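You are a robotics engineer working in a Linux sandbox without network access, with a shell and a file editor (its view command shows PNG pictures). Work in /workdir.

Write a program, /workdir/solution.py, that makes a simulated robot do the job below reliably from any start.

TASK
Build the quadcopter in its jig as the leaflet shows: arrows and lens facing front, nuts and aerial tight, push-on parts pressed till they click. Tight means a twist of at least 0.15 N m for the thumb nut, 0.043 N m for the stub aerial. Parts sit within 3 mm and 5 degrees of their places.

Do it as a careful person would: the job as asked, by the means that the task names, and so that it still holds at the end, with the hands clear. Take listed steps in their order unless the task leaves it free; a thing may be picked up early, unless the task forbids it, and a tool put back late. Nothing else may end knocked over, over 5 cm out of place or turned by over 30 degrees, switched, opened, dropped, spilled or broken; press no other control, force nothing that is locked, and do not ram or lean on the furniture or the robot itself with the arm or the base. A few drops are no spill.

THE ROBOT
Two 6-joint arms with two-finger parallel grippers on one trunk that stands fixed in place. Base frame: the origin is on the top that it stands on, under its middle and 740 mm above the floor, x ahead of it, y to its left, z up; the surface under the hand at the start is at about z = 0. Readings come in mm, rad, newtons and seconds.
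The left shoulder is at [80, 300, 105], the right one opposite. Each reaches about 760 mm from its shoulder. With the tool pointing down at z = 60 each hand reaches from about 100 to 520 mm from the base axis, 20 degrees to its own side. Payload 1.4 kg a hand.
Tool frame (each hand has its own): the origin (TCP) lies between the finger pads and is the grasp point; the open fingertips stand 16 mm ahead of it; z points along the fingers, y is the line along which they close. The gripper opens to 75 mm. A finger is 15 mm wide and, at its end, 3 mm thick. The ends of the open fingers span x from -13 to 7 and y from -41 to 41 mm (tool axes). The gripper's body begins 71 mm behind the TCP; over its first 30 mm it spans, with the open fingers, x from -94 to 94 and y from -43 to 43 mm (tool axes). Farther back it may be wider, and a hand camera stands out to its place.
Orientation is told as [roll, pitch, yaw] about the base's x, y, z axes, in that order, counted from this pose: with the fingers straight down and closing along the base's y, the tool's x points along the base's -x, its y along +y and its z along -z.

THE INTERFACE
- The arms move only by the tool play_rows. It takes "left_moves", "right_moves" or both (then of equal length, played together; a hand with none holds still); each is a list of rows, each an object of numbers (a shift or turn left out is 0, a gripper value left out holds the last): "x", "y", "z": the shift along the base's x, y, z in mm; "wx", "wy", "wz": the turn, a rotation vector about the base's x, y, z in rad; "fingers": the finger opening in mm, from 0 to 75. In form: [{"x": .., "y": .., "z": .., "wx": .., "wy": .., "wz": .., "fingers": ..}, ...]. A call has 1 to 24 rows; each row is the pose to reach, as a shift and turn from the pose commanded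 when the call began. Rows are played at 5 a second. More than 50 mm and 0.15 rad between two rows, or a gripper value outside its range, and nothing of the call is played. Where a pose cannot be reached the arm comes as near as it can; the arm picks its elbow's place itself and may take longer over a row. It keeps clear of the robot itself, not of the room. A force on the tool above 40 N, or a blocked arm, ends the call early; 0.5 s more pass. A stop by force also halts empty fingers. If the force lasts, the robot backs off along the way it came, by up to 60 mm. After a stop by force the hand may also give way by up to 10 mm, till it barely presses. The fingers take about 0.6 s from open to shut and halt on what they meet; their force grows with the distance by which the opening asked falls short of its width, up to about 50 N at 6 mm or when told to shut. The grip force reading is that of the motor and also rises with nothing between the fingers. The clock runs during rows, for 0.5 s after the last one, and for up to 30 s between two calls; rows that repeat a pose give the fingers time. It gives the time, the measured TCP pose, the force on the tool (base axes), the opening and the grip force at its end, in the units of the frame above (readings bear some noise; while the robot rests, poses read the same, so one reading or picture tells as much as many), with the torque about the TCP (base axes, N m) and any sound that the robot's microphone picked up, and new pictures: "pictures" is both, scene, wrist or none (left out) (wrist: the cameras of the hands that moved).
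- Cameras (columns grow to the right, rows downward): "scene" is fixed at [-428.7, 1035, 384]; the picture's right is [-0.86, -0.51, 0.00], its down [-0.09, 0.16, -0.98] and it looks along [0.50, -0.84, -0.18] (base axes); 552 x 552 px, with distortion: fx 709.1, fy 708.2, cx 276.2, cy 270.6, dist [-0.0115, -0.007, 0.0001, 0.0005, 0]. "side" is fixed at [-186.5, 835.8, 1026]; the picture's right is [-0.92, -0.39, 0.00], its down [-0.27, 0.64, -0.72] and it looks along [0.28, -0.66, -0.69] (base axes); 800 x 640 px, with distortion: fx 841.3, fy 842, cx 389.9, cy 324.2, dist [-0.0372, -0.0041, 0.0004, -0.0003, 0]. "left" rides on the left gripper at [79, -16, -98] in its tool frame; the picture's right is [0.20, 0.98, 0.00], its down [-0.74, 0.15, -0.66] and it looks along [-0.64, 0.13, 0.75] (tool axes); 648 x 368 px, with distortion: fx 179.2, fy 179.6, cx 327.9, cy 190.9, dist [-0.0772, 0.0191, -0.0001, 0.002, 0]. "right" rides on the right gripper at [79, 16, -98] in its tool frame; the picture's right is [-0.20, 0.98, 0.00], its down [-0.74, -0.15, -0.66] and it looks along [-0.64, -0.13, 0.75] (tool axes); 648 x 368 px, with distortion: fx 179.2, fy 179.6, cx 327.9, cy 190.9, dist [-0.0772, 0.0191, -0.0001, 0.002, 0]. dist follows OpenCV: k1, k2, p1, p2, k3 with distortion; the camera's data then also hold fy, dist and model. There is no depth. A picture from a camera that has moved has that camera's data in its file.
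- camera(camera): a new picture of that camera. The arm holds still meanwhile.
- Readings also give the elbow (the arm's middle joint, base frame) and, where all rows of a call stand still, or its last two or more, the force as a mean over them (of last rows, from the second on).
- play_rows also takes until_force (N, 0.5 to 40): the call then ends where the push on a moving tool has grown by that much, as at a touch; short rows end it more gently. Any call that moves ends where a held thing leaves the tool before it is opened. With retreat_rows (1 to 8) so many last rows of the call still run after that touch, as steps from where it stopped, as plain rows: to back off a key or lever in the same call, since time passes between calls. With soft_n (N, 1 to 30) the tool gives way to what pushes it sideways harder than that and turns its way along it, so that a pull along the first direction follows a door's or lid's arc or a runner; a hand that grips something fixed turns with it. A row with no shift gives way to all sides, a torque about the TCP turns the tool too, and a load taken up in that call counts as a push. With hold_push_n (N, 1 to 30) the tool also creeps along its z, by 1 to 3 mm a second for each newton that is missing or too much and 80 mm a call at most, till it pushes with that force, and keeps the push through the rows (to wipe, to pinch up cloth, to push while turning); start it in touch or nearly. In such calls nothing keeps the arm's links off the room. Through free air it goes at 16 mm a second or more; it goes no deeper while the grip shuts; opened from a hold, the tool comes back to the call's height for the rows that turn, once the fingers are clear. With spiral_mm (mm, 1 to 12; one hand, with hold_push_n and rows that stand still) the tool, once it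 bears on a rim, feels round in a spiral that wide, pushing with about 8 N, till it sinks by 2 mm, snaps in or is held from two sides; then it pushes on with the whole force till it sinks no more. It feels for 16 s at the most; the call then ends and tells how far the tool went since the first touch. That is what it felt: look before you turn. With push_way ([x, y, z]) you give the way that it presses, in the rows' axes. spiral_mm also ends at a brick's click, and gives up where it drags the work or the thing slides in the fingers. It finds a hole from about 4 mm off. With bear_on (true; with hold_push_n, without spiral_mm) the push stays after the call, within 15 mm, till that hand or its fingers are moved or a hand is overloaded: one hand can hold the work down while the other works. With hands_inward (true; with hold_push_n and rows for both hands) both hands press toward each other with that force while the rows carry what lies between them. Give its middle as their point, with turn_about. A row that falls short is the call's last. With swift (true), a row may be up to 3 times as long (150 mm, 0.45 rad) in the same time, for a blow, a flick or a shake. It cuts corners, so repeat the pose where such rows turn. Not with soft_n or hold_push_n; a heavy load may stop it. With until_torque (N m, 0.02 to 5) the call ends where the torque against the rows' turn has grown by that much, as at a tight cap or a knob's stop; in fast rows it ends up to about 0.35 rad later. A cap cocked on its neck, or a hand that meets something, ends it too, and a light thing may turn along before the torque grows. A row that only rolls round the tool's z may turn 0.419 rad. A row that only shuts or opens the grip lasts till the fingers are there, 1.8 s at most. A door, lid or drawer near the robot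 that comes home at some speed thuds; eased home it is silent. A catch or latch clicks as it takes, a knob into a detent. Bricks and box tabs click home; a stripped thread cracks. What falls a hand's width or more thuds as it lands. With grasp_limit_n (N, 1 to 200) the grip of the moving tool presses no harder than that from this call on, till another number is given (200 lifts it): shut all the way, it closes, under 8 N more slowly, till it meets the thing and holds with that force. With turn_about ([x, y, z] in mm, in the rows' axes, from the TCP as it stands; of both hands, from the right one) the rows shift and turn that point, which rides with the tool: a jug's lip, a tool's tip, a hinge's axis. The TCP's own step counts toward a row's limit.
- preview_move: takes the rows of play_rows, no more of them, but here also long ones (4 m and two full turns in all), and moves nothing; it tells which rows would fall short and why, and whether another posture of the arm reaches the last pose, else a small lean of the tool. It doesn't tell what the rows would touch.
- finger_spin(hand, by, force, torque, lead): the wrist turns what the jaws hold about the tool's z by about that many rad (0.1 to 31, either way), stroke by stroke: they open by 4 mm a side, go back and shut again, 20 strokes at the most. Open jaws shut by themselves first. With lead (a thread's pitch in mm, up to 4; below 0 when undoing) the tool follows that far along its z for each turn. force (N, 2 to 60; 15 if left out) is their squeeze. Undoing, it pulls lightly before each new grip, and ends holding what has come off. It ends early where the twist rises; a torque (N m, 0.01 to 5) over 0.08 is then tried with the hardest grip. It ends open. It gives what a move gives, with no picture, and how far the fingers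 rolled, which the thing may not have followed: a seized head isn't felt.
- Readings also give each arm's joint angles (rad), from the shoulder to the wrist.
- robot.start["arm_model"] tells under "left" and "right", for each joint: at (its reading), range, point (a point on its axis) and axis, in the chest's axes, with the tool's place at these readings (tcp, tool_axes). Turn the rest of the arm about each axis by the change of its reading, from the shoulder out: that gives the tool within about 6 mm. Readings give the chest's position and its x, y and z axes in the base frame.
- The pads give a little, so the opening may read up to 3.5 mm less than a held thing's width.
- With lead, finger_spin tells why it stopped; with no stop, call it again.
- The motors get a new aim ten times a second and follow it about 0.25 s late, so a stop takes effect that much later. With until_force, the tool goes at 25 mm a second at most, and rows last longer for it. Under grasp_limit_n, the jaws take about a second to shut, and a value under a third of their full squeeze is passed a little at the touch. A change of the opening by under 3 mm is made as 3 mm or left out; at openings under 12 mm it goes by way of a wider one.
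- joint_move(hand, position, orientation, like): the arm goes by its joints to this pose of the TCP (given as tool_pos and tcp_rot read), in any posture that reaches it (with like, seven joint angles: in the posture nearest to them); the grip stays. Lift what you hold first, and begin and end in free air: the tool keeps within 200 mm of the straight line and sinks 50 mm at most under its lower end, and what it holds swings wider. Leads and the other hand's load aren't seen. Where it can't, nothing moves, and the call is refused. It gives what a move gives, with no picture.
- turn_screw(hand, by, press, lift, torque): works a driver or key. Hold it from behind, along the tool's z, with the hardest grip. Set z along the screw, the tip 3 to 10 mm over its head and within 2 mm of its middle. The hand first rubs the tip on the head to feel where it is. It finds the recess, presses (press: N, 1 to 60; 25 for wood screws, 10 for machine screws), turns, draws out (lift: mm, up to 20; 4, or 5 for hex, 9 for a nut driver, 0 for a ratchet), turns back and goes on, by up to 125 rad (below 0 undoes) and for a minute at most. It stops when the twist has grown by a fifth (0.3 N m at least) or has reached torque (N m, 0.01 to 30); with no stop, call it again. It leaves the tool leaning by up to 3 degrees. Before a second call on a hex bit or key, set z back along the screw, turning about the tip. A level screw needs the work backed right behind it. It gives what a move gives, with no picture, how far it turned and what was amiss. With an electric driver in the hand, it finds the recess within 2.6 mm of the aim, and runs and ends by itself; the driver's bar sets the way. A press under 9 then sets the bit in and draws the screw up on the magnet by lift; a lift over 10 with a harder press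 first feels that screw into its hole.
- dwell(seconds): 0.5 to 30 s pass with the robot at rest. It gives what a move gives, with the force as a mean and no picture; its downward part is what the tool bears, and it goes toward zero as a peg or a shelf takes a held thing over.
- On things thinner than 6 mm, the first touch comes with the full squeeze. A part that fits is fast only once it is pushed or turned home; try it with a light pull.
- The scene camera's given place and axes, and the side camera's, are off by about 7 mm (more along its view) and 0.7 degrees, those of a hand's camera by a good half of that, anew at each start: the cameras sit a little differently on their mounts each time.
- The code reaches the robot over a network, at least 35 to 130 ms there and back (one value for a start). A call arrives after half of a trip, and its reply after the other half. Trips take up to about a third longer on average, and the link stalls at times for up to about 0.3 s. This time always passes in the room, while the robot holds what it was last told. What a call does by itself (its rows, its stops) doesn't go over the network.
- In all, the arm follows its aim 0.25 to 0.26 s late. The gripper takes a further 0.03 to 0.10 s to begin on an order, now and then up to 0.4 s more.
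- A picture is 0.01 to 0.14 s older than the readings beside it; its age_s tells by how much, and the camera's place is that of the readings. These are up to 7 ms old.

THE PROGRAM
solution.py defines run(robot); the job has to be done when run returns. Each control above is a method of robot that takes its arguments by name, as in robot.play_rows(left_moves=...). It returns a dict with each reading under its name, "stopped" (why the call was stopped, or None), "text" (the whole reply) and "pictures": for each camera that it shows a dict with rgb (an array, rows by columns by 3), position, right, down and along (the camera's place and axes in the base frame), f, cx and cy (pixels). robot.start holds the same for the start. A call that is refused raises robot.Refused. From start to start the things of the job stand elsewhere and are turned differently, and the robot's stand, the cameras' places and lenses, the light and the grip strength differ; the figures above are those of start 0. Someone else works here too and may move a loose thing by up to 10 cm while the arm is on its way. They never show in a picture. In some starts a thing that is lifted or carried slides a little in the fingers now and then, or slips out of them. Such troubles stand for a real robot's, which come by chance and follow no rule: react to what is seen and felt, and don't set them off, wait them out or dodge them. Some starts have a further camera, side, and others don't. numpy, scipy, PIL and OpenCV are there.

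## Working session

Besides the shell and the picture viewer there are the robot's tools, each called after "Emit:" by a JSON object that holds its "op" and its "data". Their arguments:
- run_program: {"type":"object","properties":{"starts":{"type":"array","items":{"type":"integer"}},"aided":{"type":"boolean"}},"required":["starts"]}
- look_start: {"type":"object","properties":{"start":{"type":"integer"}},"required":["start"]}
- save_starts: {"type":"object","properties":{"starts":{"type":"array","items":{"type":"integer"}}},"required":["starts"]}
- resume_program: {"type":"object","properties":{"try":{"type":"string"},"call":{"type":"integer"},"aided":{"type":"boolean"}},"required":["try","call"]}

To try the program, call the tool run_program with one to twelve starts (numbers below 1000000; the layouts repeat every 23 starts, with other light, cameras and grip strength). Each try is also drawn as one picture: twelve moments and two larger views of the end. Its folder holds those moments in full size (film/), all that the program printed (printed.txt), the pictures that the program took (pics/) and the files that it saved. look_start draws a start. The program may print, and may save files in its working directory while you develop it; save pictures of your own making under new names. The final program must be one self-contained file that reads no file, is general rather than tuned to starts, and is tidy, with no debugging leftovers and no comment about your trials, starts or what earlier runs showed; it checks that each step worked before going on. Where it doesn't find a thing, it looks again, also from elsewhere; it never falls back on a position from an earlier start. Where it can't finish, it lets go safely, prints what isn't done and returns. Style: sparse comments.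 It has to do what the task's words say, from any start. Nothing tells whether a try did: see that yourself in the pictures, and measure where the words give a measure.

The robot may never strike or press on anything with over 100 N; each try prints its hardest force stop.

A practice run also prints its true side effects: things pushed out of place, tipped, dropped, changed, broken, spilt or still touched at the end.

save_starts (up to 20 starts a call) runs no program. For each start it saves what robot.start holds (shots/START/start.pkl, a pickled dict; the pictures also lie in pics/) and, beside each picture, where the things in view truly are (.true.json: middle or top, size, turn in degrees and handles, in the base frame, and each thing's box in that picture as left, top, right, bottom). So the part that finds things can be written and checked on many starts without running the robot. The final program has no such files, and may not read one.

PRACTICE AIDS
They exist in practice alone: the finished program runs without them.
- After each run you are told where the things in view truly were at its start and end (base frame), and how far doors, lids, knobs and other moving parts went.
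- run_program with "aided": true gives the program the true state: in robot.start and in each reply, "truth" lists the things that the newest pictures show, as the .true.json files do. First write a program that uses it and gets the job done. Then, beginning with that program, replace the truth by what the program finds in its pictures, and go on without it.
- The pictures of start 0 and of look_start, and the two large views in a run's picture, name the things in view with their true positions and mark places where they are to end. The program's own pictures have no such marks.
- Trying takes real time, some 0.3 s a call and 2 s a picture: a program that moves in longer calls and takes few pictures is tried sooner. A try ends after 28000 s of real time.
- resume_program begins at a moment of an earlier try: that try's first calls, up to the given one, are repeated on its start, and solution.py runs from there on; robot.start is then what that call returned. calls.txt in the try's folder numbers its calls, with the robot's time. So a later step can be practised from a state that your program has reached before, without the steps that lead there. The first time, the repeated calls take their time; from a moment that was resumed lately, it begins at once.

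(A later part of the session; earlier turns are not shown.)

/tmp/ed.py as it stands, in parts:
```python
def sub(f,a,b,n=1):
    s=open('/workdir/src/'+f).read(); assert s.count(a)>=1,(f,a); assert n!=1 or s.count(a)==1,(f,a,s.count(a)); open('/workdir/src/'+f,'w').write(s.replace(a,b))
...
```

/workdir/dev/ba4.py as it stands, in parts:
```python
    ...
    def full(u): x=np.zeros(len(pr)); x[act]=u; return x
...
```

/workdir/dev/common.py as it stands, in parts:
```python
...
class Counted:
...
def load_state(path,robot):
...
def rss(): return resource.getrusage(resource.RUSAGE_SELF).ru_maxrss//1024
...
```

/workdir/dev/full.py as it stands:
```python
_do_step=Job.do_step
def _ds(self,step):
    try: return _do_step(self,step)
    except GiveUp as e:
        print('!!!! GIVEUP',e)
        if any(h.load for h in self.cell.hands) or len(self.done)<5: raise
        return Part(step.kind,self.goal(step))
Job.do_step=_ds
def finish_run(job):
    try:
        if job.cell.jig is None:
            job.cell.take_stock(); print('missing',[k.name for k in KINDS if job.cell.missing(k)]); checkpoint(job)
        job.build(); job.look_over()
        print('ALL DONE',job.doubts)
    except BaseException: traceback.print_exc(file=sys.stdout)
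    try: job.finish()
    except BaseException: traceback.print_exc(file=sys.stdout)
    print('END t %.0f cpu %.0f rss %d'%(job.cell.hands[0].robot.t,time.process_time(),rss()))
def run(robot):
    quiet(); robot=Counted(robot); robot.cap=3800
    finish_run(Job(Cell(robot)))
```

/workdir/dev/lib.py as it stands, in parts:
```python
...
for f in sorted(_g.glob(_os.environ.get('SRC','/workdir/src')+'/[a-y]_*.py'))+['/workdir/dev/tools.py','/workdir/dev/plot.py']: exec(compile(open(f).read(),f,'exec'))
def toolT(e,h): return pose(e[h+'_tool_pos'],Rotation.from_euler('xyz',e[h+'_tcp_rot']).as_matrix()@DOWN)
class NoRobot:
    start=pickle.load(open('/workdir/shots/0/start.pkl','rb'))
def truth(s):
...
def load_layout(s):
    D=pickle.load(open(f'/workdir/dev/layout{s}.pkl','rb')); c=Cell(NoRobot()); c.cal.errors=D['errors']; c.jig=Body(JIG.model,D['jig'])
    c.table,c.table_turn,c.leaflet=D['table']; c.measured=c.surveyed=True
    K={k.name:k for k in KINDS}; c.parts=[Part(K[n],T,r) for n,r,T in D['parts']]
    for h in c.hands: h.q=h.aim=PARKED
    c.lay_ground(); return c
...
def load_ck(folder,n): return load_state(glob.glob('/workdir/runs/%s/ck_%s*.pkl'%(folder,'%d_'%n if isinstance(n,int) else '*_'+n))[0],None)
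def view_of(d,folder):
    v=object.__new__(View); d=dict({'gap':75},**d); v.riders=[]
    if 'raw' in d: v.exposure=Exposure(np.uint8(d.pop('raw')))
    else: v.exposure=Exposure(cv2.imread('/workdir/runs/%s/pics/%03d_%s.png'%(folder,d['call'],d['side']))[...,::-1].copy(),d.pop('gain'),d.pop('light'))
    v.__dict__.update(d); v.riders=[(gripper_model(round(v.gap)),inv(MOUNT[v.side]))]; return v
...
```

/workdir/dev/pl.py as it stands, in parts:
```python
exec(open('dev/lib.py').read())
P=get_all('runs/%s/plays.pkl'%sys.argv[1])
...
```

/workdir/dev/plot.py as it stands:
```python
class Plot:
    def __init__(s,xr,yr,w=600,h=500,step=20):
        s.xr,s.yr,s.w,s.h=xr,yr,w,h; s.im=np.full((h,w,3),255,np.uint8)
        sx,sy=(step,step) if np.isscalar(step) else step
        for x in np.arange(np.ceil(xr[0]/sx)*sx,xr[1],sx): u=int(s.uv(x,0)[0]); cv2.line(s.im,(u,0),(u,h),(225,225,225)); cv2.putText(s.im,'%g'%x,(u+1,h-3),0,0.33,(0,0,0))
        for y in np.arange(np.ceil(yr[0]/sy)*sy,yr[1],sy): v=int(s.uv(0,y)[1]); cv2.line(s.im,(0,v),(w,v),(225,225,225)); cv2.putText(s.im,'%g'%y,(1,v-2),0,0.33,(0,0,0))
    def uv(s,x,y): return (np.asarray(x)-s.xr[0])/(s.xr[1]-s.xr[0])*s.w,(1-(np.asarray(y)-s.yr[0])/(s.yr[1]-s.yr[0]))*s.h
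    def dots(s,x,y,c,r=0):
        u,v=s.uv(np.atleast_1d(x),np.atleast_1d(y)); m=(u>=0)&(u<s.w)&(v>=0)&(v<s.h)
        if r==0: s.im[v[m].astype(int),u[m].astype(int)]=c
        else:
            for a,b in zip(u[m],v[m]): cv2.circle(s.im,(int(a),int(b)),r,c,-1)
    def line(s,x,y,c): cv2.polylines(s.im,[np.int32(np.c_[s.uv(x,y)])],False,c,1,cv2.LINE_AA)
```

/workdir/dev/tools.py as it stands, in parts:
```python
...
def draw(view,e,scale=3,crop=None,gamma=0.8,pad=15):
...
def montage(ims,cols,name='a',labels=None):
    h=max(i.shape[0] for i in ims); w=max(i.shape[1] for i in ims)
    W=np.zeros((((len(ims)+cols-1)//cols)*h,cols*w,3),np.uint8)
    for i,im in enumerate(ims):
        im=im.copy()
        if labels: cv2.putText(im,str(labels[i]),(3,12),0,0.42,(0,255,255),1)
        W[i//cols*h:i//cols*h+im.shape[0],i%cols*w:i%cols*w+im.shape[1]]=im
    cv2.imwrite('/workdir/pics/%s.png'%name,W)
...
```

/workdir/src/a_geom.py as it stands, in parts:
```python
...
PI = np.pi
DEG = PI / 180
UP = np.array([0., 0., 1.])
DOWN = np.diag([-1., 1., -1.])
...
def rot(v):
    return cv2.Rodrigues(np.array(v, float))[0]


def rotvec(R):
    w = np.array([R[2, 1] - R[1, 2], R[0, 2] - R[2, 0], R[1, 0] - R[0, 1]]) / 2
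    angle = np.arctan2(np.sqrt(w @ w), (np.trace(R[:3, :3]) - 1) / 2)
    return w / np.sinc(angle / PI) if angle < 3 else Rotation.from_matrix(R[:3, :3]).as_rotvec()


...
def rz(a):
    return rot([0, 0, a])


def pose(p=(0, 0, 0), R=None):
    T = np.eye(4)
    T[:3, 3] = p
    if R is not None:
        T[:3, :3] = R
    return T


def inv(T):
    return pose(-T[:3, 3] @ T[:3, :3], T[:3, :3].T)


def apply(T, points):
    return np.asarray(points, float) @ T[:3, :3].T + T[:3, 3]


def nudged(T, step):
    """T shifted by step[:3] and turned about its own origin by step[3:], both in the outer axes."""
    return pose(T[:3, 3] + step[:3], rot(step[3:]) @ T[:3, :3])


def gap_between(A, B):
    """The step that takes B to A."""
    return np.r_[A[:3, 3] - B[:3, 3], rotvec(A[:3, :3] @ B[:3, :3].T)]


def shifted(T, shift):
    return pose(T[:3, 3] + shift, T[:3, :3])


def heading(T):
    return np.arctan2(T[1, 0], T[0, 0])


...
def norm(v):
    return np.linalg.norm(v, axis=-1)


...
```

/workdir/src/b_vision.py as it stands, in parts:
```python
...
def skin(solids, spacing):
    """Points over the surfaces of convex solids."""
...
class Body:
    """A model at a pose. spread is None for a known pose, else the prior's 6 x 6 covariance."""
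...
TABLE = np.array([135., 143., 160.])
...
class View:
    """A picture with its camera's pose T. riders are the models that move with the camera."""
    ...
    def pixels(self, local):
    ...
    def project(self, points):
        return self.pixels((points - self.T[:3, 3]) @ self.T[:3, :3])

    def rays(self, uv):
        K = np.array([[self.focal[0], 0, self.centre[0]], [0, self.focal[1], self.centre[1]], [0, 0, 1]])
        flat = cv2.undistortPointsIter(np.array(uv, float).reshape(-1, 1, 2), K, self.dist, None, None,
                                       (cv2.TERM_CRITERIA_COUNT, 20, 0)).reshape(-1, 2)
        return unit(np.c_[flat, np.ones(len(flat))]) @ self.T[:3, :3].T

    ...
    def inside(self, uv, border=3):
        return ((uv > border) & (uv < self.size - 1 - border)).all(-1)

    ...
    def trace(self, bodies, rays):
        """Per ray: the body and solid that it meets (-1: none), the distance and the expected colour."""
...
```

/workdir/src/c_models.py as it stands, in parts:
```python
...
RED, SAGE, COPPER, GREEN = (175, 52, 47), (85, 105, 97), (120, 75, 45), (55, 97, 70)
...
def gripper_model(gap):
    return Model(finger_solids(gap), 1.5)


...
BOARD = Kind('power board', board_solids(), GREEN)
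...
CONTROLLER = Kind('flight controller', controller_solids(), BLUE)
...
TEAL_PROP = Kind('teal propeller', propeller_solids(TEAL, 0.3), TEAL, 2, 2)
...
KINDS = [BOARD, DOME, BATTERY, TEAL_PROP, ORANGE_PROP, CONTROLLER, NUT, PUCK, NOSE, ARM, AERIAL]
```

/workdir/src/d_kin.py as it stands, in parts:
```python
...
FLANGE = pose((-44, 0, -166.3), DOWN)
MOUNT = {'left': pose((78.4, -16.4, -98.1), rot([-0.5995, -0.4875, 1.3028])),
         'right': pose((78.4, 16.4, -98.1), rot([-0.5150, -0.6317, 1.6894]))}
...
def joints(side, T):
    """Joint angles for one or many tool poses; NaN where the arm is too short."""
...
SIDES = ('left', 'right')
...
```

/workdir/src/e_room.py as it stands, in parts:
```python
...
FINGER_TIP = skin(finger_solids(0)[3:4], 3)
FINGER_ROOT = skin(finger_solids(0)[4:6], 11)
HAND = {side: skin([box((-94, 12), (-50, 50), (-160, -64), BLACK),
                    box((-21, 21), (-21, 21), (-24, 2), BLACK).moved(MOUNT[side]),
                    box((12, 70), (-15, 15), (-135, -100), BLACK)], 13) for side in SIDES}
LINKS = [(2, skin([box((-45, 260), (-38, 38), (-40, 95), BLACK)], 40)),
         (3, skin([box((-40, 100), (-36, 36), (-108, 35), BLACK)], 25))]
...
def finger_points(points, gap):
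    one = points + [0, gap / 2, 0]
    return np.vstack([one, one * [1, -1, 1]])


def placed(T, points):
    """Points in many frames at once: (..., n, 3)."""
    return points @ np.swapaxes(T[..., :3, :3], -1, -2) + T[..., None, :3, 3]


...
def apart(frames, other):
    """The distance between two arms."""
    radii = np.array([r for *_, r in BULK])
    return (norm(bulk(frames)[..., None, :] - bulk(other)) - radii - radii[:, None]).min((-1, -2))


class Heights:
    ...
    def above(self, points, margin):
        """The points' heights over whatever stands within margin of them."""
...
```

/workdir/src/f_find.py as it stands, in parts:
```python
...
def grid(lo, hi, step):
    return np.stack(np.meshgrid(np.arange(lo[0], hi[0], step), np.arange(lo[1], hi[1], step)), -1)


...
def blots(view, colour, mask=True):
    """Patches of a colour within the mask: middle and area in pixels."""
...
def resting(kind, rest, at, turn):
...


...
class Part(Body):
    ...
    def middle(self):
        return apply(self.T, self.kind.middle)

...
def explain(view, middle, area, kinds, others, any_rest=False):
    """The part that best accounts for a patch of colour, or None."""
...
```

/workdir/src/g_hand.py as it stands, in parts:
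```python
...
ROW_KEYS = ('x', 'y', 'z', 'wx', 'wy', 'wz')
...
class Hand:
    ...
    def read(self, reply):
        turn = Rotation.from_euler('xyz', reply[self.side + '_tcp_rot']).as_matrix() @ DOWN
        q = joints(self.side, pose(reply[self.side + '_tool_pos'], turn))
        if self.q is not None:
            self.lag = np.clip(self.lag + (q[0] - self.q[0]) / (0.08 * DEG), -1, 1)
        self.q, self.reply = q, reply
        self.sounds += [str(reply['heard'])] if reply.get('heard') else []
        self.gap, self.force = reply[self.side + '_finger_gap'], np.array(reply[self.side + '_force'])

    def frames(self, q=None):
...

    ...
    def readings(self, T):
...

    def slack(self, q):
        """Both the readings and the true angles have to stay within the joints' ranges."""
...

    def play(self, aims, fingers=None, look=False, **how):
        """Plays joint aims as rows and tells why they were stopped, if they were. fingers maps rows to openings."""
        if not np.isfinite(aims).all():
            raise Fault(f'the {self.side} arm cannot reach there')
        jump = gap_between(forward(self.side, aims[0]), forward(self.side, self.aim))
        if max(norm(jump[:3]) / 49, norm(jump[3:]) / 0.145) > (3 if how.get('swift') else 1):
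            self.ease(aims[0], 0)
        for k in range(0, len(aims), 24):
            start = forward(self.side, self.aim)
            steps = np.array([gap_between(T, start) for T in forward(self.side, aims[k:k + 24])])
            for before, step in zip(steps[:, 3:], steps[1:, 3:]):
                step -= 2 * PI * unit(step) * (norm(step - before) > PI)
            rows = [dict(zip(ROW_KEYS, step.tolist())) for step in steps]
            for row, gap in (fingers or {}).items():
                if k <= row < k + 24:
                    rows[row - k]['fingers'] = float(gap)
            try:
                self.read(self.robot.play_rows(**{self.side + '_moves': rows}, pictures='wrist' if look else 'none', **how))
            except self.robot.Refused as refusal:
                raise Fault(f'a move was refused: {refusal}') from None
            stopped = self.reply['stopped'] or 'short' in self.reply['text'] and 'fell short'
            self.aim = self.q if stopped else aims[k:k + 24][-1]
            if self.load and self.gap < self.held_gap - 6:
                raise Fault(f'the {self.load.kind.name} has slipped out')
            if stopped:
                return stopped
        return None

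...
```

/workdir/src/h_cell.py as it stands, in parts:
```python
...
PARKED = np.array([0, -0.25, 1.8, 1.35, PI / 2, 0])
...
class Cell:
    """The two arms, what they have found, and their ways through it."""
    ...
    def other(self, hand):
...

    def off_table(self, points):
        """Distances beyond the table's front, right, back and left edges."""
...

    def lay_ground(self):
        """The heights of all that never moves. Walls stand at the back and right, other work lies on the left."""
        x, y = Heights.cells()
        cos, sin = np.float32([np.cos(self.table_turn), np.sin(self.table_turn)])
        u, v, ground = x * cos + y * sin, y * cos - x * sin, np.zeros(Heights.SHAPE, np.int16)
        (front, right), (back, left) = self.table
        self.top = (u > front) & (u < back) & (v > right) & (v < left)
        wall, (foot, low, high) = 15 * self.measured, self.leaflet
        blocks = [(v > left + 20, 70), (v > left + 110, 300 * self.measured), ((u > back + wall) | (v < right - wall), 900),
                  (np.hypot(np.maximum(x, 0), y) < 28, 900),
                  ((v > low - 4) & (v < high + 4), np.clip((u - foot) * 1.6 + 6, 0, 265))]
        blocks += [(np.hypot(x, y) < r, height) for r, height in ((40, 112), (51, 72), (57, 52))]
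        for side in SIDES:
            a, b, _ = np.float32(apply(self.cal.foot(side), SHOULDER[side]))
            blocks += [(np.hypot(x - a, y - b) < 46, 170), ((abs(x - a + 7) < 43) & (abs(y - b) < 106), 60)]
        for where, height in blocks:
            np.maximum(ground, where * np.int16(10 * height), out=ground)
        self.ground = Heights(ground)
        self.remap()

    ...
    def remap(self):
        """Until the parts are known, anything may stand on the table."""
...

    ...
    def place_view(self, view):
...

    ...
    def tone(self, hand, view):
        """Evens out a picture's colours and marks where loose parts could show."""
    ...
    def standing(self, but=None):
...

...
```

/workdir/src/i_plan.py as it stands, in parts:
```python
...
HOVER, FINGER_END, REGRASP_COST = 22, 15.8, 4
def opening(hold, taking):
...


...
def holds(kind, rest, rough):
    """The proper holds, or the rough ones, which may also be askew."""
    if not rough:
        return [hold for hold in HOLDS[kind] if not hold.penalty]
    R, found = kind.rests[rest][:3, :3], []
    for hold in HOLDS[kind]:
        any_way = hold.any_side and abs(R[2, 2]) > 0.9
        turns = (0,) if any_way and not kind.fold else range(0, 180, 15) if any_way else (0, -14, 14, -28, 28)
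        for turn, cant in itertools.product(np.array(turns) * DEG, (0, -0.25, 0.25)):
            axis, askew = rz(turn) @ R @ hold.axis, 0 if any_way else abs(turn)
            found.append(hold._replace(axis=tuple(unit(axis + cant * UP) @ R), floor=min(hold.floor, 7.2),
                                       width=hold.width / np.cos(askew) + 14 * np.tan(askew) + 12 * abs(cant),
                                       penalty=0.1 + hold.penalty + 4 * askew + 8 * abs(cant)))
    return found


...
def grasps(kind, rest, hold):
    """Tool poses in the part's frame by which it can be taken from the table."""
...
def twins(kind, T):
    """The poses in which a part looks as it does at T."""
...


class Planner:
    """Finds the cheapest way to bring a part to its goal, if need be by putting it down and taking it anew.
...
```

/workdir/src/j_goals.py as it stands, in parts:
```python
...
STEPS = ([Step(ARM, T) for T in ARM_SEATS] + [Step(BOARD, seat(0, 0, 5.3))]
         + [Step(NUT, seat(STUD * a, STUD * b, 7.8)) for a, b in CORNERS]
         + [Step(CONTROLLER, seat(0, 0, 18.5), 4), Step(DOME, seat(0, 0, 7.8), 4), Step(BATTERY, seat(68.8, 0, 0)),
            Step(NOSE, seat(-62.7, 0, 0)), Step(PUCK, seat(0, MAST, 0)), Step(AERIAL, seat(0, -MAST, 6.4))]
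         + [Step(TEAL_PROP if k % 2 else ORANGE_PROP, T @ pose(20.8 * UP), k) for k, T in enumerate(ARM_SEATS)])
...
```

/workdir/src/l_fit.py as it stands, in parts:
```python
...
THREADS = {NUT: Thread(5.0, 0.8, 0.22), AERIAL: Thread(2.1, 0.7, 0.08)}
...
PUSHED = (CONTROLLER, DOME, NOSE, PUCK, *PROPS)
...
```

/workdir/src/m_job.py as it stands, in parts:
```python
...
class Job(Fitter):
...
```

```bash
cd /workdir && cat > dev/mock.py <<'EOF'
exec(open('dev/lib.py').read()); exec(open('dev/full.py').read())
def cell_for(s):
    if s<8: return load_layout(s)
    c=load_state(glob.glob('runs/02[12]_start%d/ck_*_stock.pkl'%s)[0],None)
    for h in c.hands: h.q=h.aim=PARKED
    return c
class Mock:
    class Refused(Exception): pass
    def __init__(s,layout,seed,trouble):
        s.c=cell_for(layout); s.rng=np.random.default_rng(seed); s.p=trouble; s.t=0
        s.S=pickle.load(open('shots/0/start.pkl','rb'))
        s.T={h:toolT(s.S,h) for h in SIDES}; s.cmd=dict(s.T); s.gap={h:75. for h in SIDES}; s.held={h:None for h in SIDES}; s.F={h:0 for h in SIDES}
        s.parts=s.c.parts; s.seats=[(st.kind,s.c.jig.T@st.seat) for st in STEPS]; s.rays={}
        for p in s.parts: p.turned=0; p.clicked=False; p.fine=skin(p.model.solids,2.5); p.stubborn=s.rng.random()<3*s.p
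        s.start=s.reply(None,None,[])
    def reply(s,stopped,heard,pics):
        r=dict(time_s=s.t,stopped=stopped,heard=heard,text='',pictures={h:s.render(h) for h in pics})
        for h in SIDES:
            r.update({h+'_tool_pos':s.T[h][:3,3],h+'_tcp_rot':Rotation.from_matrix(s.T[h][:3,:3]@DOWN).as_euler('xyz'),h+'_finger_gap':s.gap[h],h+'_force':[0,0,s.F[h]],h+'_torque':[0,0,0]})
        return r
    def true(s,h):
        return s.c.cal.tool(h,joints(h,s.T[h]))
    def render(s,h):
        pic=dict(s.S['pictures'][h]); v=View(pic,np.eye(4))
        if h not in s.rays: s.rays[h]=np.float32(v.rays(grid((0,0),v.size,1))).reshape(368,648,3)
        tool=s.true(h); v.T=tool@MOUNT[h]; R=s.rays[h]@np.float32(v.T[:3,:3].T); eye=v.T[:3,3]
        P=np.float32(eye)+R*(-np.float32(eye[2])/np.minimum(R[...,2],-0.02))[...,None]
        im=np.where((s.c.off_table(P).max(-1)<0)[...,None],np.float32(TABLE),np.float32([150,130,110]))
        L=P[...,:2]@rz(s.c.table_turn)[:2,:2]; f,lo,hi=s.c.leaflet
        im[(L[...,0]>f)&(L[...,0]<f+200)&(L[...,1]>lo)&(L[...,1]<hi)]=(200,195,185)
        depth=np.full((368,648),1e5)
        for b in [s.c.jig,*s.parts,Body(gripper_model(round(s.gap[h])),tool)]:
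            loc=apply(inv(v.T)@b.T,b.model.corners)
            if loc[:,2].max()<5: continue
            uv=v.pixels(loc); a=np.clip(uv.min(0)-6,0,v.size).astype(int); e=np.clip(uv.max(0)+6,0,v.size).astype(int)
            if (e<=a).any(): continue
            for y in range(a[1],e[1],40):
                sl=np.s_[y:min(y+40,e[1]),a[0]:e[0]]; w,_,d,col=v.trace([b],np.float64(R[sl].reshape(-1,3))); sh=depth[sl].shape
                m=d.reshape(sh)<depth[sl]; depth[sl][m]=d.reshape(sh)[m]; im[sl][m]=col.reshape(*sh,3)[m]
        pic['rgb']=np.uint8(np.clip(cv2.GaussianBlur(im,(0,0),0.7)+s.rng.normal(0,1.5,im.shape[:2])[...,None],0,255)); return pic
    def seat_of(s,p):
        for k,T in s.seats:
            if k is p.kind and norm((p.T-T)[:2,3])<4 and p.T[2,3]<T[2,3]+25: return T
    def drop(s,p):
        T=s.seat_of(p)
        if T is not None:
            p.T=shifted(p.T,T[:3,3]-p.T[:3,3]+UP*(p.kind in PUSHED and not p.clicked)); return
        if abs(p.middle()-s.c.jig.T[:3,3])[:2].max()<120: p.T=shifted(p.T,np.r_[s.free_spot(p.middle(),200)-p.middle()[:2],0])
        r=int(np.argmax([max(X[2,:3]@p.T[2,:3] for X in ([T] if p.kind.fold else [T@pose(R=rz(a)) for a in np.arange(24)*PI/12])) for T in p.kind.rests]))
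        if p.kind.fold: turn=heading(p.T@inv(p.kind.rests[r]))
        else: turn=np.arctan2(p.T[1,2],p.T[0,2])-np.arctan2(p.kind.rests[r][1,2],p.kind.rests[r][0,2])
        p.T=resting(p.kind,r,p.middle(),turn)
    def free_spot(s,at,r):
        for _ in range(500):
            x=at[:2]+s.rng.uniform(-r,r,2)
            if abs(x-s.c.jig.T[:2,3]).max()>135 and 130<x[0]<430 and abs(x[1])<300 and min(norm(x-q.middle()[:2]) for q in s.parts)>55: return x
        return at[:2]
    def play_rows(s,pictures='none',swift=False,until_torque=None,**moves):
        (name,rows),=moves.items(); h=name[:-6]; assert 1<=len(rows)<=24
        steps=np.array([[0]*6]+[[r[k] for k in ROW_KEYS] for r in rows]); k=3 if swift else 1
        for a,b in zip(steps,steps[1:]):
            if norm(b[:3]-a[:3])>50*k or norm(rotvec(rot(b[3:])@rot(a[3:]).T))>0.15*k: print('MOCK refused',a,b); raise s.Refused('too long')
        T0,stopped,heard=s.cmd[h],None,None
        for row,st in zip(rows,steps[1:]):
            s.t+=0.2; before=s.T[h]; s.cmd[h]=s.T[h]=nudged(T0,st); s.F[h]=0
            q=joints(h,s.T[h])
            if not slack(q)>-0.03: print('MOCK out of range',q); s.cmd[h]=s.T[h]=before; stopped='blocked'; break
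            tool=s.true(h)
            if s.held[h]:
                p,G=s.held[h]; p.T=tool@G; T=s.seat_of(p)
                if T is None: pen=-apply(p.T,p.model.corners)[:,2].min()
                else:
                    th=THREADS.get(p.kind); pen=T[2,3]-p.T[2,3]+(max(th.length-p.turned*th.pitch/2/PI,0) if th else 1.2*(p.kind in PUSHED and not p.clicked))
                    if th and pen>-2:
                        p.turned+=max(-gap_between(s.T[h],before)[5],0)
                        if until_torque and p.turned*th.pitch/2/PI>th.length+p.stubborn*1.25*th.length: stopped='torque'
                    if p.kind in PUSHED and not p.clicked and pen*0.6>15 and not p.stubborn: p.clicked=True; heard='snap'
                if pen>0: s.T[h]=shifted(s.T[h],pen*UP); p.T=shifted(p.T,pen*UP); s.F[h]=0.6*pen
                elif pen<-30 and T is None and s.rng.random()<s.p/40: print('MOCK slip',p.kind.name); s.held[h]=None; s.gap[h]=0.; s.drop(p); stopped='slipped'
            elif s.gap[h]<9:
                for p in s.parts:
                    pen=p.T[2,3]+p.model.corners[:,2].max()-apply(tool,[0,0,15.8])[2]
                    if p.kind in PUSHED and s.seat_of(p) is not None and norm((p.T[:3,3]-apply(tool,[0,0,15.8]))[:2])<8 and pen>0:
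                        s.T[h]=shifted(s.T[h],pen*UP); s.F[h]=0.6*pen
                        if pen*0.6>15 and not p.clicked: p.clicked=True; heard='snap'
            if 'fingers' in row:
                g=row['fingers']; assert 0<=g<=75
                if s.held[h] and g>s.gap[h]: p=s.held[h][0]; s.held[h]=None; s.drop(p)
                elif g<s.gap[h] and not s.held[h]:
                    for p in s.parts:
                        L=apply(inv(tool)@p.T,p.fine); L=L[(abs(L[:,0])<6.5)&(L[:,2]<15.8)&(L[:,2]>-12)&(abs(L[:,1])<s.gap[h]/2)]
                        if len(L)>3 and np.ptp(L[:,1])>g+1:
                            p.T=shifted(p.T,-tool[:3,1]*(L[:,1].min()+L[:,1].max())/2); g=np.ptp(L[:,1])-1.2; s.held[h]=p,inv(tool)@p.T; break
                    if g>9 and not s.held[h] and s.rng.random()<s.p:
                        p=min((p for p in s.parts if s.seat_of(p) is None),key=lambda p:norm(p.middle()-tool[:3,3]))
                        p.T=shifted(p.T,np.r_[s.free_spot(p.middle(),80)-p.middle()[:2],0]); print('MOCK moved',p.kind.name)
                if not s.held[h] or g>0: s.gap[h]=g
            if stopped: s.cmd[h]=s.T[h]; break
        s.t+=0.6
        return s.reply(stopped,heard,[h]*(pictures=='wrist'))
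if __name__=='__main__':
    m=Mock(int(sys.argv[1]),int(sys.argv[2]),float(sys.argv[3])); os.makedirs('/tmp/mock',exist_ok=True); os.chdir('/tmp/mock'); print('rss',rss())
    finish_run(Job(Cell(Counted(m))))
    print('unseated',[p.kind.name for p in m.parts if m.seat_of(p) is None],'unclicked',[p.kind.name for p in m.parts if p.kind in PUSHED and not p.clicked])
EOF
(timeout 560 python -u dev/mock.py 1 0 0 > /tmp/m1.txt 2>&1 & timeout 560 python -u dev/mock.py 12 1 0.12 > /tmp/m2.txt 2>&1 & sleep 100; tail -n 12 /tmp/m1.txt /tmp/m2.txt)
```

```text
==> /tmp/m1.txt <==
jig #36 sup 0.83 ext 1207 [ 0. -0.  0.  0.  0. -0.] [-0.1  0.   0.  -0.   0.   0. ]
held #37 sup 0.94 ext 1272 match 0.87 shown 0.91 [-0.  -0.  -0.  -0.1  0.  -0. ] [1.37 1.25] slid 0.0
lined up [ 0.1 -0.1 19.  -0.1 -0.1 -0. ]
lowered [-0.2  0.1  8.2  0.2  0.2  0. ] gap 25.8 F [0 0 0] 
lowered [-0.3  0.2 -0.2  0.2  0.2  0. ] gap 25.8 F [0.  0.  2.8] 
fitted #38 sup 0.94 ext 1193 match 0.86 shown 0.93 [ 0.1  0.1 -0.2  0.2  0.2  0.1]
## step 5 call 228 t 352 cpu 94 rss 271
== thumb nut [219. 355.] left last cost 2.6 pen 0.0 tilt 0/0 t 351.99999999999517
hover #39 sup 0.97 ext 168 match 0.82 shown 1.00 [ 0.1 -0.1 -0.   0.   0.   0.2] gap 39.0 F [0 0 0]
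closed #40 sup 0.98 ext 155 match 0.87 shown 0.99 [-0.1 -0.  -0.   0.  -0.   0.1] gap 23.8 F [0. 0. 0.] [ 0.1  0.   0.8  0.  -0.1  0. ]
goal [401.5 102.8  37.8]
jig #41 sup 0.85 ext 1889 [-0.1 -0.   0.1 -0.  -0.  -0. ] [-0.  -0.1  0.  -0.   0.   0. ]

==> /tmp/m2.txt <==
Trying again: the fingers have shut on 36 mm, which is not the power board.
== power board [178.  14.] left last cost 0.8 pen 0.0 tilt 9/9 t 354.1999999999947
hover #33 sup 0.92 ext 1248 match 0.85 shown 0.96 [-0.1 -0.   0.   0.   0.  -0. ] gap 41.0 F [0 0 0]
closed #34 sup 0.94 ext 1267 match 0.86 shown 0.91 [ 0.1  0.   0.   0.   0.  -0.2] gap 25.9 F [0 0 0] [-0.1  0.4 -0.9  0.2  0.1 -0.1]
goal [371.1  20.8  35.3]
jig #35 sup 0.82 ext 1176 [ 0.1  0.   0.1  0.   0.  -0. ] [-0.1  0.   0.  -0.   0.   0. ]
held #36 sup 0.94 ext 1268 match 0.87 shown 0.91 [-0.1 -0.   0.1  0.1  0.1  0. ] [1.37 1.25] slid 0.0
jig #37 sup 0.83 ext 1199 [ 0.  -0.1  0.1  0.   0.   0. ] [-0. -0.  0. -0.  0.  0.]
held #38 sup 0.94 ext 1268 match 0.87 shown 0.91 [-0.1 -0.   0.1  0.1  0.1  0. ] [1.37 1.25] slid 0.0
lined up [ 0.5  0.3 20.  -0.  -0.3  0. ]
lowered [-0.6  0.2  7.4  0.1  0.2 -0. ] gap 25.9 F [0 0 0] 
lowered [-0.   0.7 -0.2  0.2 -0.   0. ] gap 25.9 F [0.  0.  2.7] 
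```

```bash
cd /workdir && cat > /tmp/why.py <<'EOF'
exec(open('/tmp/p.py').read().split("if __name__")[0])
for s,kind,near in ((2,TEAL_PROP,(661,-195)),(3,CONTROLLER,(142,-352))):
    c=cell_for(s); p=min(c.parts,key=lambda p:norm(p.middle()[:2]-near)); print(s,p.kind.name,p.middle(),heading(p.T)/DEG)
    c.parts=[q for q in c.parts if q is p or KINDS.index(q.kind)>=0 and [st.kind for st in STEPS].index(q.kind)>=[st.kind for st in STEPS].index(kind)]; c.remap()
    P=Planner(c,p,c.jig.T@[st.seat for st in STEPS if st.kind is kind][0]); src=twins(kind,p.T)
    for hand in c.hands:
        rows=[]
        for hold in holds(kind,0,True):
            g=grasps(kind,0,hold)
            if not len(g): continue
            tools=(src@g[:,None]).reshape(-1,4,4); q=hand.readings(tools); e=np.minimum(hand.slack(q),hand.slack(hand.readings(pose(HOVER*UP)@tools)))
            for k in np.flatnonzero(e>-0.05):
                fr=hand.frames(q[k]); gap=opening(hold,True); H=P.heights; tool=fr[-1]@FLANGE
                rows.append((hold.penalty,e[k],H.above(placed(tool,finger_points(FINGER_TIP,gap)),1).min(),H.above(placed(tool,finger_points(FINGER_ROOT,gap)),1).min()-3,H.above(placed(tool,HAND[hand.side]),1).min()-3,*[H.above(placed(fr[j],pts),1).min()-10 for j,pts in LINKS],apart(fr,c.other(hand).frames(PARKED)),np.arccos(-tool[2,2])/DEG,*q[k]))
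        rows=np.array(rows); print(hand.side,len(rows))
        if len(rows):
            o=np.argsort(-np.minimum(np.minimum(rows[:,2:8].min(1),0)/100,np.minimum(rows[:,1]-0.035,0))+rows[:,0]/1000); print(rows[o[:8]])
EOF
python /tmp/why.py; tail -n 3 /tmp/m1.txt /tmp/m2.txt
```

```text
2 teal propeller [ 660.51 -195.37    6.89] 158.02825610518641
left 0
right 18
[[   2.05    0.38    4.     19.13  -99.54  108.54  100.49  416.42   48.      0.17    0.83    1.27    0.24    1.62    0.11]
 [   2.05    0.38    4.     19.13  -99.54  108.54  100.49  416.42   48.      0.17    0.83    1.27    0.24    1.62    0.11]
 [   1.08    0.34    4.   -109.12 -113.24  109.22    4.75  400.88   48.      0.22    0.86    1.21    0.31    1.83    0.31]
 [   1.08    0.34    4.   -109.12 -113.24  109.22    4.75  400.88   48.      0.22    0.86    1.21    0.31    1.83    0.31]
 [   2.05    0.26    4.     21.15 -121.85  119.63  110.7   413.21   42.      0.17    0.92    1.05    0.48    1.61    0.11]
 [   2.05    0.26    4.     21.15 -121.85  119.63  110.7   413.21   42.      0.17    0.92    1.05    0.48    1.61    0.11]
 [   1.08    0.22    4.   -106.28 -130.99  120.37  -30.5   402.86   42.      0.21    0.95    0.98    0.55    1.8     0.33]
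 [   1.08    0.22    4.   -106.28 -130.99  120.37  -30.5   402.86   42.      0.21    0.95    0.98    0.55    1.8     0.33]]
3 flight controller [ 142.38 -351.72    4.32] -85.84623613859705
left 4
[[   1.08    0.11    1.2  -140.86 -122.71  101.18   97.6   -30.94   48.     -1.37    1.08    0.78    0.44    1.87    0.22]
 [   2.05    0.03  -41.07 -140.86 -122.71   34.19  -72.25  -62.69   48.     -1.5     1.13    0.66    0.54    1.23   -0.39]
 [   0.1     0.17    1.2  -144.06 -122.71  100.37  -32.5   -36.52   48.     -1.42    1.03    0.88    0.36    1.66    0.02]
 [   1.08    0.15    1.2  -144.06 -122.71   90.29  -64.49  -42.28   48.     -1.46    1.04    0.85    0.39    1.44   -0.18]]
right 186
[[  0.1    0.36   1.2   -8.44  18.    20.15  78.94 398.84   0.    -0.86  -0.55   2.65   0.98   1.6    0.62]
 [  2.05   0.33   1.28  -3.03 -12.5   47.17  72.77 477.05  12.    -0.06  -0.35   2.6    1.     1.7   -0.63]
 [  1.08   0.24   1.4  -35.21 -16.59  81.72  50.9  509.97  30.    -0.34   0.14   2.36   1.1    1.67  -0.16]
 [  0.1    0.25   1.4  -35.21 -39.1  102.61  37.86 500.92  30.    -0.2    0.11   2.39   1.09   1.72  -0.25]
 [  1.08   0.27   1.4  -35.21 -39.1  103.27  38.28 482.03  30.    -0.05   0.07   2.43   1.07   1.77  -0.34]
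 [  2.05   0.28   1.4  -35.21 -39.1  105.32  38.83 448.67  30.     0.09   0.02   2.49   1.05   1.81  -0.43]
 [  2.05   0.27   1.36 -24.25 -41.86 106.16  70.34 505.93  24.    -0.49   0.03   2.4    1.07   1.62  -0.08]
 [  0.1    0.29   1.36 -24.25 -43.24 106.39  52.81 492.42  24.    -0.22  -0.01   2.44   1.05   1.7   -0.29]]
==> /tmp/m1.txt <==
 push 9 sunk 23.7 [ -7.4   0.5 -24.7   1.    3.8   0.1] gap 0.0 F [0 0 0] 
jig #79 sup 0.91 ext 643 [-0.1 -0.1  0.  -0.  -0.  -0. ] [-0.  0.  0. -0.  0.  0.]
 push 9 sunk 23.7 [ -7.3   0.5 -24.7   1.    3.8   0.1] gap 0.0 F [0 0 0] 

==> /tmp/m2.txt <==
lined up [-0.   0.   9.9  0.1 -0.1  0. ]
lowered [-0.2 -0.2  1.3 -0.   0.  -0. ] gap 30.8 F [0.  0.  2.4] 
 push 8 sunk 24.9 [ -7.1  -9.8 -26.3  -3.8   3.2   0.1] gap 30.8 F [0 0 0] 
```

```bash
cd /workdir && pkill -f mock.py; ls shots/2/pics shots/3/pics; ls -d runs/*start2 runs/*start3 runs/*start25 runs/*start26; grep -v "^\(jig\|held\|hover\|closed\|lined\|lowered\| stroke\|goal\|fitted\|down\|left\)" /tmp/m2.txt | cut -c1-150 | head -50
```

```text
shots/2/pics:
000_left.json
000_left.png
000_left.true.json
000_right.json
000_right.png
000_right.true.json
000_scene.json
000_scene.png
000_scene.true.json
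000_side.json
000_side.png
000_side.true.json

shots/3/pics:
000_left.json
000_left.png
000_left.true.json
000_right.json
000_right.png
000_right.true.json
000_scene.json
000_scene.png
000_scene.true.json
000_side.json
000_side.png
000_side.true.json
runs/007_start2
runs/007_start3
runs/008_start2
runs/008_start3
runs/011_start2
runs/011_start3
runs/017_start2
rss 156
missing []
## step 0 call 61 t 148 cpu 64 rss 274
== motor arm [294. 223.] left last cost 1.9 pen 0.0 tilt 0/0 t 148.2
## step 1 call 93 t 193 cpu 70 rss 275
== motor arm [209. 191.] left last cost 2.5 pen 0.0 tilt 9/9 t 192.79999999999836
## step 2 call 120 t 226 cpu 74 rss 275
== motor arm [455. 197.] left last cost 1.4 pen 0.0 tilt 9/9 t 225.99999999999724
## step 3 call 148 t 268 cpu 80 rss 275
== motor arm [177. 385.] left via cost 5.5 pen 0.0 tilt 18/18 t 268.19999999999595
== motor arm [218. 168.] left last cost 0.4 pen 0.0 tilt 0/0 t 298.5999999999954
## step 4 call 196 t 334 cpu 90 rss 275
== power board [178.  14.] left last cost 0.8 pen 0.0 tilt 9/9 t 334.19999999999493
Trying again: the fingers have shut on 36 mm, which is not the power board.
== power board [178.  14.] left last cost 0.8 pen 0.0 tilt 9/9 t 354.1999999999947
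## step 5 call 239 t 389 cpu 99 rss 275
== thumb nut [250. 375.] left last cost 3.0 pen 0.0 tilt 9/9 t 388.79999999999427
## step 6 call 290 t 533 cpu 106 rss 275
== thumb nut [396. 360.] left last cost 5.2 pen 0.0 tilt 9/9 t 533.3999999999935
Trying again: the left arm has no free way.
Trying again: the left arm has no free way.
## step 7 call 399 t 905 cpu 115 rss 275
== thumb nut [147. 248.] left last cost 4.7 pen 0.0 tilt 9/9 t 904.8000000000656
## step 8 call 452 t 1057 cpu 121 rss 275
== thumb nut [332. 455.] left last cost 2.6 pen 0.0 tilt 0/0 t 1056.6000000000927
measured motor arm sup 0.68 ext 395 [ 1.1 -1.2  0.   0.  -0.  -1.3]
measured motor arm sup 0.74 ext 648 [-1.2 -1.   0.   0.  -0.  -1. ]
measured motor arm sup 0.83 ext 458 [-0.9  0.9  0.   0.  -0.  -1. ]
measured motor arm sup 0.89 ext 1069 [ 1.   1.   0.   0.  -0.  -1.2]
measured power board sup 0.76 ext 2051 [-0. -0.  0.  0. -0.  0.]
## step 9 call 518 t 1216 cpu 130 rss 276
== flight controller [ 484. -300.] right last cost 0.9 pen 0.0 tilt 9/9 t 1216.200000000114
 push 8 sunk 24.9 [ -7.1  -9.8 -26.3  -3.8   3.2   0.1] gap 30.8 F [0 0 0] 
 push 9 sunk 28.2 [ -7.2 -10.4 -29.7  -4.2   3.5   0.1] gap 0.0 F [0 0 0] 
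 push 9 sunk 28.4 [ -7.3 -10.4 -29.9  -4.3   3.6   0.1] gap 0.0 F [0 0 0] 
 push 9 sunk 28.5 [ -7.3 -10.4 -30.   -4.3   3.6   0.1] gap 0.0 F [0 0 0] 
## step 10 call 573 t 1292 cpu 140 rss 278
== dome cover [ 162. -327.] right via cost 5.3 pen 0.0 tilt 9/9 t 1291.6000000001186
== dome cover [169.  -1.] left last cost 0.8 pen 0.0 tilt 9/9 t 1321.2000000001206ls: cannot access 'runs/*start25': No such file or directory
ls: cannot access 'runs/*start26': No such file or directory
```

```bash
cd /workdir && python - <<'EOF'
from PIL import Image
a=Image.open('shots/2/pics/000_side.png').convert('RGB'); b=Image.open('shots/3/pics/000_side.png').convert('RGB')
im=Image.new('RGB',(1600,640)); im.paste(a,(0,0)); im.paste(b,(800,0)); im.save('pics/a.png')
EOF
ls runs/011_start3 runs/017_start2 | tr '\n' ' '
```

```text
runs/011_start3: calls.txt film film.png log.pkl pics printed.txt solution.py  runs/017_start2: calls.txt ck_68_stock.pkl film film.png notes.pkl pics printed.txt solution.py 
```

View /workdir/pics/a.png

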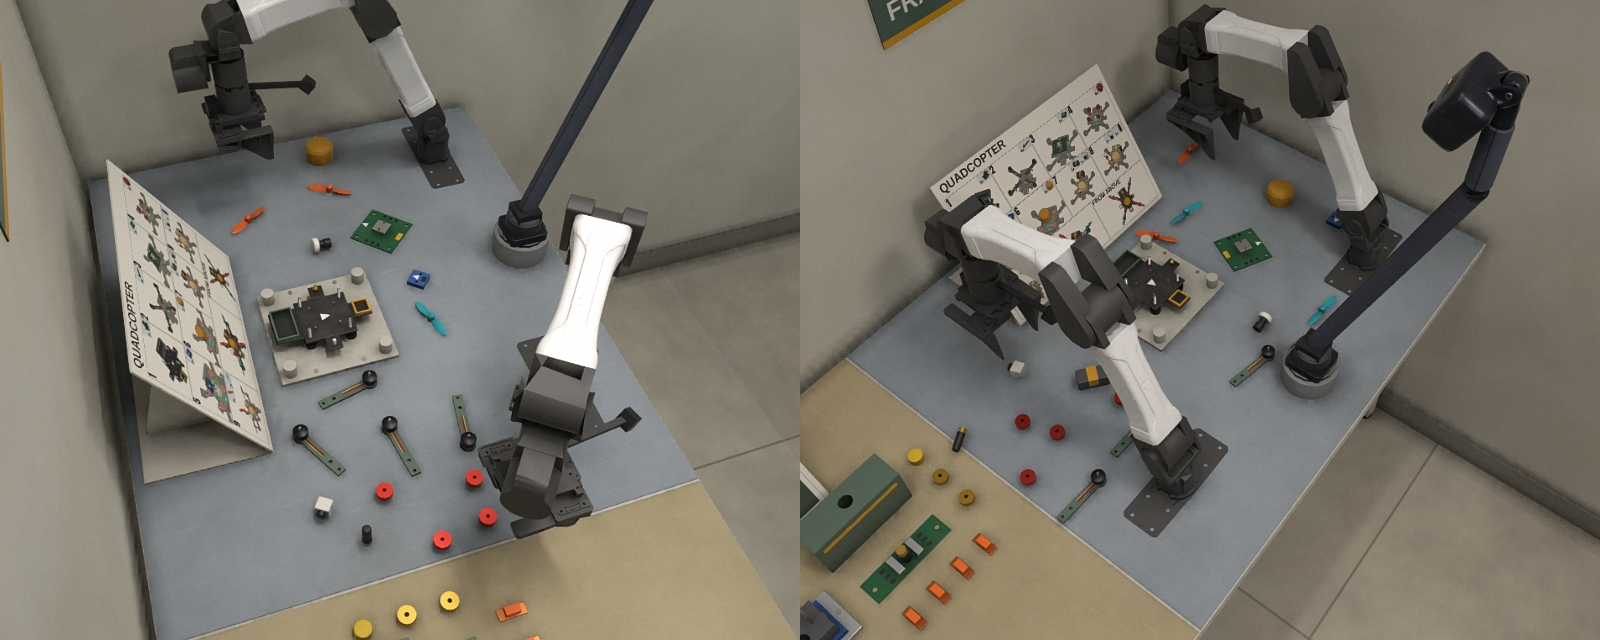

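```bash
cd /workdir && cat > /tmp/e.py <<'EOF'
exec(open('/tmp/ed.py').read())
sub('src/h_cell.py',"""blocks += [(np.hypot(x - a, y - b) < 46, 170), ((abs(x - a + 7) < 43) & (abs(y - b) < 106), 60)]""",
"""blocks += [(np.hypot(x - a, y - b) < 46, 170),
                       ((abs(x - a + 7) < 43) & (abs(y - b) < 106), np.clip(72 - 0.6 * abs(y - b), 0, 60))]""")
sub('src/i_plan.py',"(0, -14, 14, -28, 28)","(0, -14, 14, -28, 28, -42, 42)")
sub('dev/mock.py',"if pen>0: s.T[h]=shifted(s.T[h],pen*UP); p.T=shifted(p.T,pen*UP); s.F[h]=0.6*pen",
"""if pen>0:
                    s.T[h]=shifted(s.T[h],pen*UP); s.F[h]=0.6*pen
                    if pen>4 and p.kind not in THREADS: s.T[h]=before
                    p.T=s.true(h)@G""")
sub('dev/mock.py',"s.T[h]=shifted(s.T[h],pen*UP); s.F[h]=0.6*pen\n                        if pen*0.6>15","s.T[h]=before if pen>3 else shifted(s.T[h],pen*UP); s.F[h]=0.6*pen\n                        if pen*0.6>15")
sub('dev/mock.py',"norm((p.T[:3,3]-apply(tool,[0,0,15.8]))[:2])<8 and pen>0","norm((p.T[:3,3]-apply(s.c.cal.tool(h,joints(h,before)),[0,0,15.8]))[:2])<8 and pen>0")
sub('dev/mock.py',"p,G=s.held[h]; p.T=tool@G; T=s.seat_of(p)","p,G=s.held[h]; T=s.seat_of(p); p.T=tool@G")
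EOF
cat /tmp/ed.py; python /tmp/e.py; (python /tmp/p.py 2 & python /tmp/p.py 3; wait); ls runs/022_start22 runs/*_start4 | tr '\n' ' '; cat runs/022_start22/printed.txt | head
```

```text
def sub(f,a,b,n=1):
    s=open('/workdir/src/'+f).read(); assert s.count(a)>=1,(f,a); assert n!=1 or s.count(a)==1,(f,a,s.count(a)); open('/workdir/src/'+f,'w').write(s.replace(a,b))
def cut(f,a,b,new):
    s=open('/workdir/src/'+f).read(); assert s.count(a)==1,(f,a,s.count(a)); i=s.index(a); j=len(s) if b is None else s.index(b,i+1); open('/workdir/src/'+f,'w').write(s[:i]+new+s[j:])
2 16s l0/0 l9/9 l0/0 l0/0 l0/0 l0/0 l9/9 l0/0 l0/0 l0/0 r18/18 l9/9 l0/0>l9/9 r0/0>l42/38>l0/0 l9/9 r0/0>l0/0 l18/18 r0/0 **teal propeller NONE (array([ 661., -195.]), 0)**
3 34s l0/0 l9/9 l18/18 r~1.4~12/12>l0/0 r0/0 l0/0 l9/9 l0/0 l0/0 **flight controller NONE (array([ 142., -352.]), 0)** r9/9 l9/9 l0/0>l9/9 r0/0>l40/40>l0/0 l~0.4~18/18>r46/46>r0/0 l18/18 r0/0 r0/0 r~0.4~0/0>l0/0
runs/011_start4: calls.txt film film.png log.pkl pics printed.txt solution.py  runs/022_start22: calls.txt ck_104_stock.pkl film film.png log.txt notes.pkl pics plays.pkl printed.txt solution.py views.pkl Traceback (most recent call last):
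  File "/tmp/e.py", line 2, in <module>
    sub('src/h_cell.py',"""blocks += [(np.hypot(x - a, y - b) < 46, 170), ((abs(x - a + 7) < 43) & (abs(y - b) < 106), 60)]""",
    ~~~^^^^^^^^^^^^^^^^^^^^^^^^^^^^^^^^^^^^^^^^^^^^^^^^^^^^^^^^^^^^^^^^^^^^^^^^^^^^^^^^^^^^^^^^^^^^^^^^^^^^^^^^^^^^^^^^^^^^^^^^
    """blocks += [(np.hypot(x - a, y - b) < 46, 170),
    ^^^^^^^^^^^^^^^^^^^^^^^^^^^^^^^^^^^^^^^^^^^^^^^^^
                           ((abs(x - a + 7) < 43) & (abs(y - b) < 106), np.clip(72 - 0.6 * abs(y - b), 0, 60))]""")
                           ^^^^^^^^^^^^^^^^^^^^^^^^^^^^^^^^^^^^^^^^^^^^^^^^^^^^^^^^^^^^^^^^^^^^^^^^^^^^^^^^^^^^^^^^
  File "<string>", line 2, in sub
FileNotFoundError: [Errno 2] No such file or directory: '/workdir/src/src/h_cell.py'
```

```bash
cd /workdir && sed -i "s#sub('src/#sub('#; s#sub('dev/#sub('../dev/#" /tmp/e.py && python /tmp/e.py && (python /tmp/p.py 2 & python /tmp/p.py 3; wait); cat > /tmp/v22.py <<'EOF'
exec(open('dev/lib.py').read())
c=load_ck('022_start22','stock'); D=pickle.load(open('runs/022_start22/views.pkl','rb'))
V=[view_of(d,'') for d in (D['views'] if isinstance(D,dict) else D)]
ims=[];lab=[]
for k,v in enumerate(V):
    c.place_view(v); c.tone(c.hands[SIDES.index(v.side)],v)
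    P=np.array([148,-60,5.]); uv=v.project(P); d=norm(P-v.T[:3,3])
    if v.inside(uv,0) and d<420:
        bl=[(m,a) for m,a in blots(v,GREEN,v.free) if norm(m-uv)<40]
        r=[explain(v,m,a,[BOARD],c.standing()) for m,a in bl]
        print(k,d.round(),uv.round(),[(m.round(),a,p and np.round([p.support,p.match,p.shown,*p.middle()],2)) for (m,a),p in zip(bl,r)])
        m=np.clip(uv,60,v.size-60).astype(int); ims.append(draw(v,None,2,(m[0]-60,m[1]-60,m[0]+60,m[1]+60))); lab.append(str(k))
montage(ims[:15],5,labels=lab)
EOF
python /tmp/v22.py
```

```text
2 15s l0/0 l9/9 l0/0 l0/0 l0/0 l0/0 l9/9 l0/0 l0/0 l0/0 r18/18 l9/9 l0/0>l9/9 r0/0>l42/38>l0/0 l9/9 r0/0>l0/0 l18/18 r0/0 **teal propeller NONE (array([ 661., -195.]), 0)**
3 27s l0/0 l9/9 l18/18 r~1.4~12/12>l0/0 r0/0 l0/0 l9/9 l0/0 l0/0 r0/0 r9/9 l9/9 l0/0>l9/9 r38/42>l0/0 l~0.4~18/18>r46/46>r0/0 l18/18 r0/0 r0/0 r~0.4~0/0>l0/0
0 350.0 [470.  63.] [(array([482.,  58.]), np.int32(2945), array([  0.66,   0.38,   1.  , 128.89, -59.46,   3.25]))]
1 313.0 [268. 236.] [(array([281., 245.]), np.int32(468), array([  0.11,  -0.  ,   0.52, 132.59, -67.55,   3.25]))]
4 291.0 [529.  93.] [(array([540.,  98.]), np.int32(249), None)]
5 239.0 [525.  36.] [(array([543.,  18.]), np.int32(204), None)]
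6 286.0 [553.   3.] [(array([569.,   7.]), np.int32(567), array([  0.18,  -0.03,   0.46, 134.73, -53.28,   3.25]))]
8 327.0 [353. 241.] [(array([353., 256.]), np.int32(216), array([  0.59,   0.08,   0.98, 128.73, -58.38,   3.25]))]
9 390.0 [210. 132.] [(array([180., 132.]), np.int32(58), None), (array([204., 133.]), np.int32(38), None)]
11 292.0 [133. 114.] [(array([106.,  96.]), np.int32(17), None), (array([118., 102.]), np.int32(26), None), (array([126., 121.]), np.int32(208), None)]
13 341.0 [477.  22.] [(array([474.,  24.]), np.int32(1550), array([  0.28,   0.09,   0.47, 135.34, -50.46,   3.25]))]
16 403.0 [216. 205.] [(array([205., 193.]), np.int32(995), array([  0.6 ,   0.52,   0.92, 127.36, -59.26,   3.25]))]
22 361.0 [448. 248.] []
23 280.0 [308. 251.] [(array([321., 252.]), np.int32(1310), array([  0.57,   0.28,   0.93, 130.16, -58.61,   3.25]))]
24 243.0 [294. 132.] [(array([293., 157.]), np.int32(24), None)]
25 312.0 [230.  19.] [(array([240.,  22.]), np.int32(2403), array([  0.33,   0.25,   0.47, 128.15, -60.34,   3.25]))]
30 385.0 [125.  48.] [(array([110.,  44.]), np.int32(4095), None)]
31 260.0 [352.  47.] []
32 362.0 [181. 108.] [(array([181.,  89.]), np.int32(2499), array([  0.65,   0.59,   1.  , 127.93, -59.36,   3.25]))]
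39 380.0 [382. 282.] []
40 250.0 [309. 143.] [(array([300., 142.]), np.int32(927), array([  0.29,   0.13,   1.  , 127.04, -59.84,   3.25]))]
```

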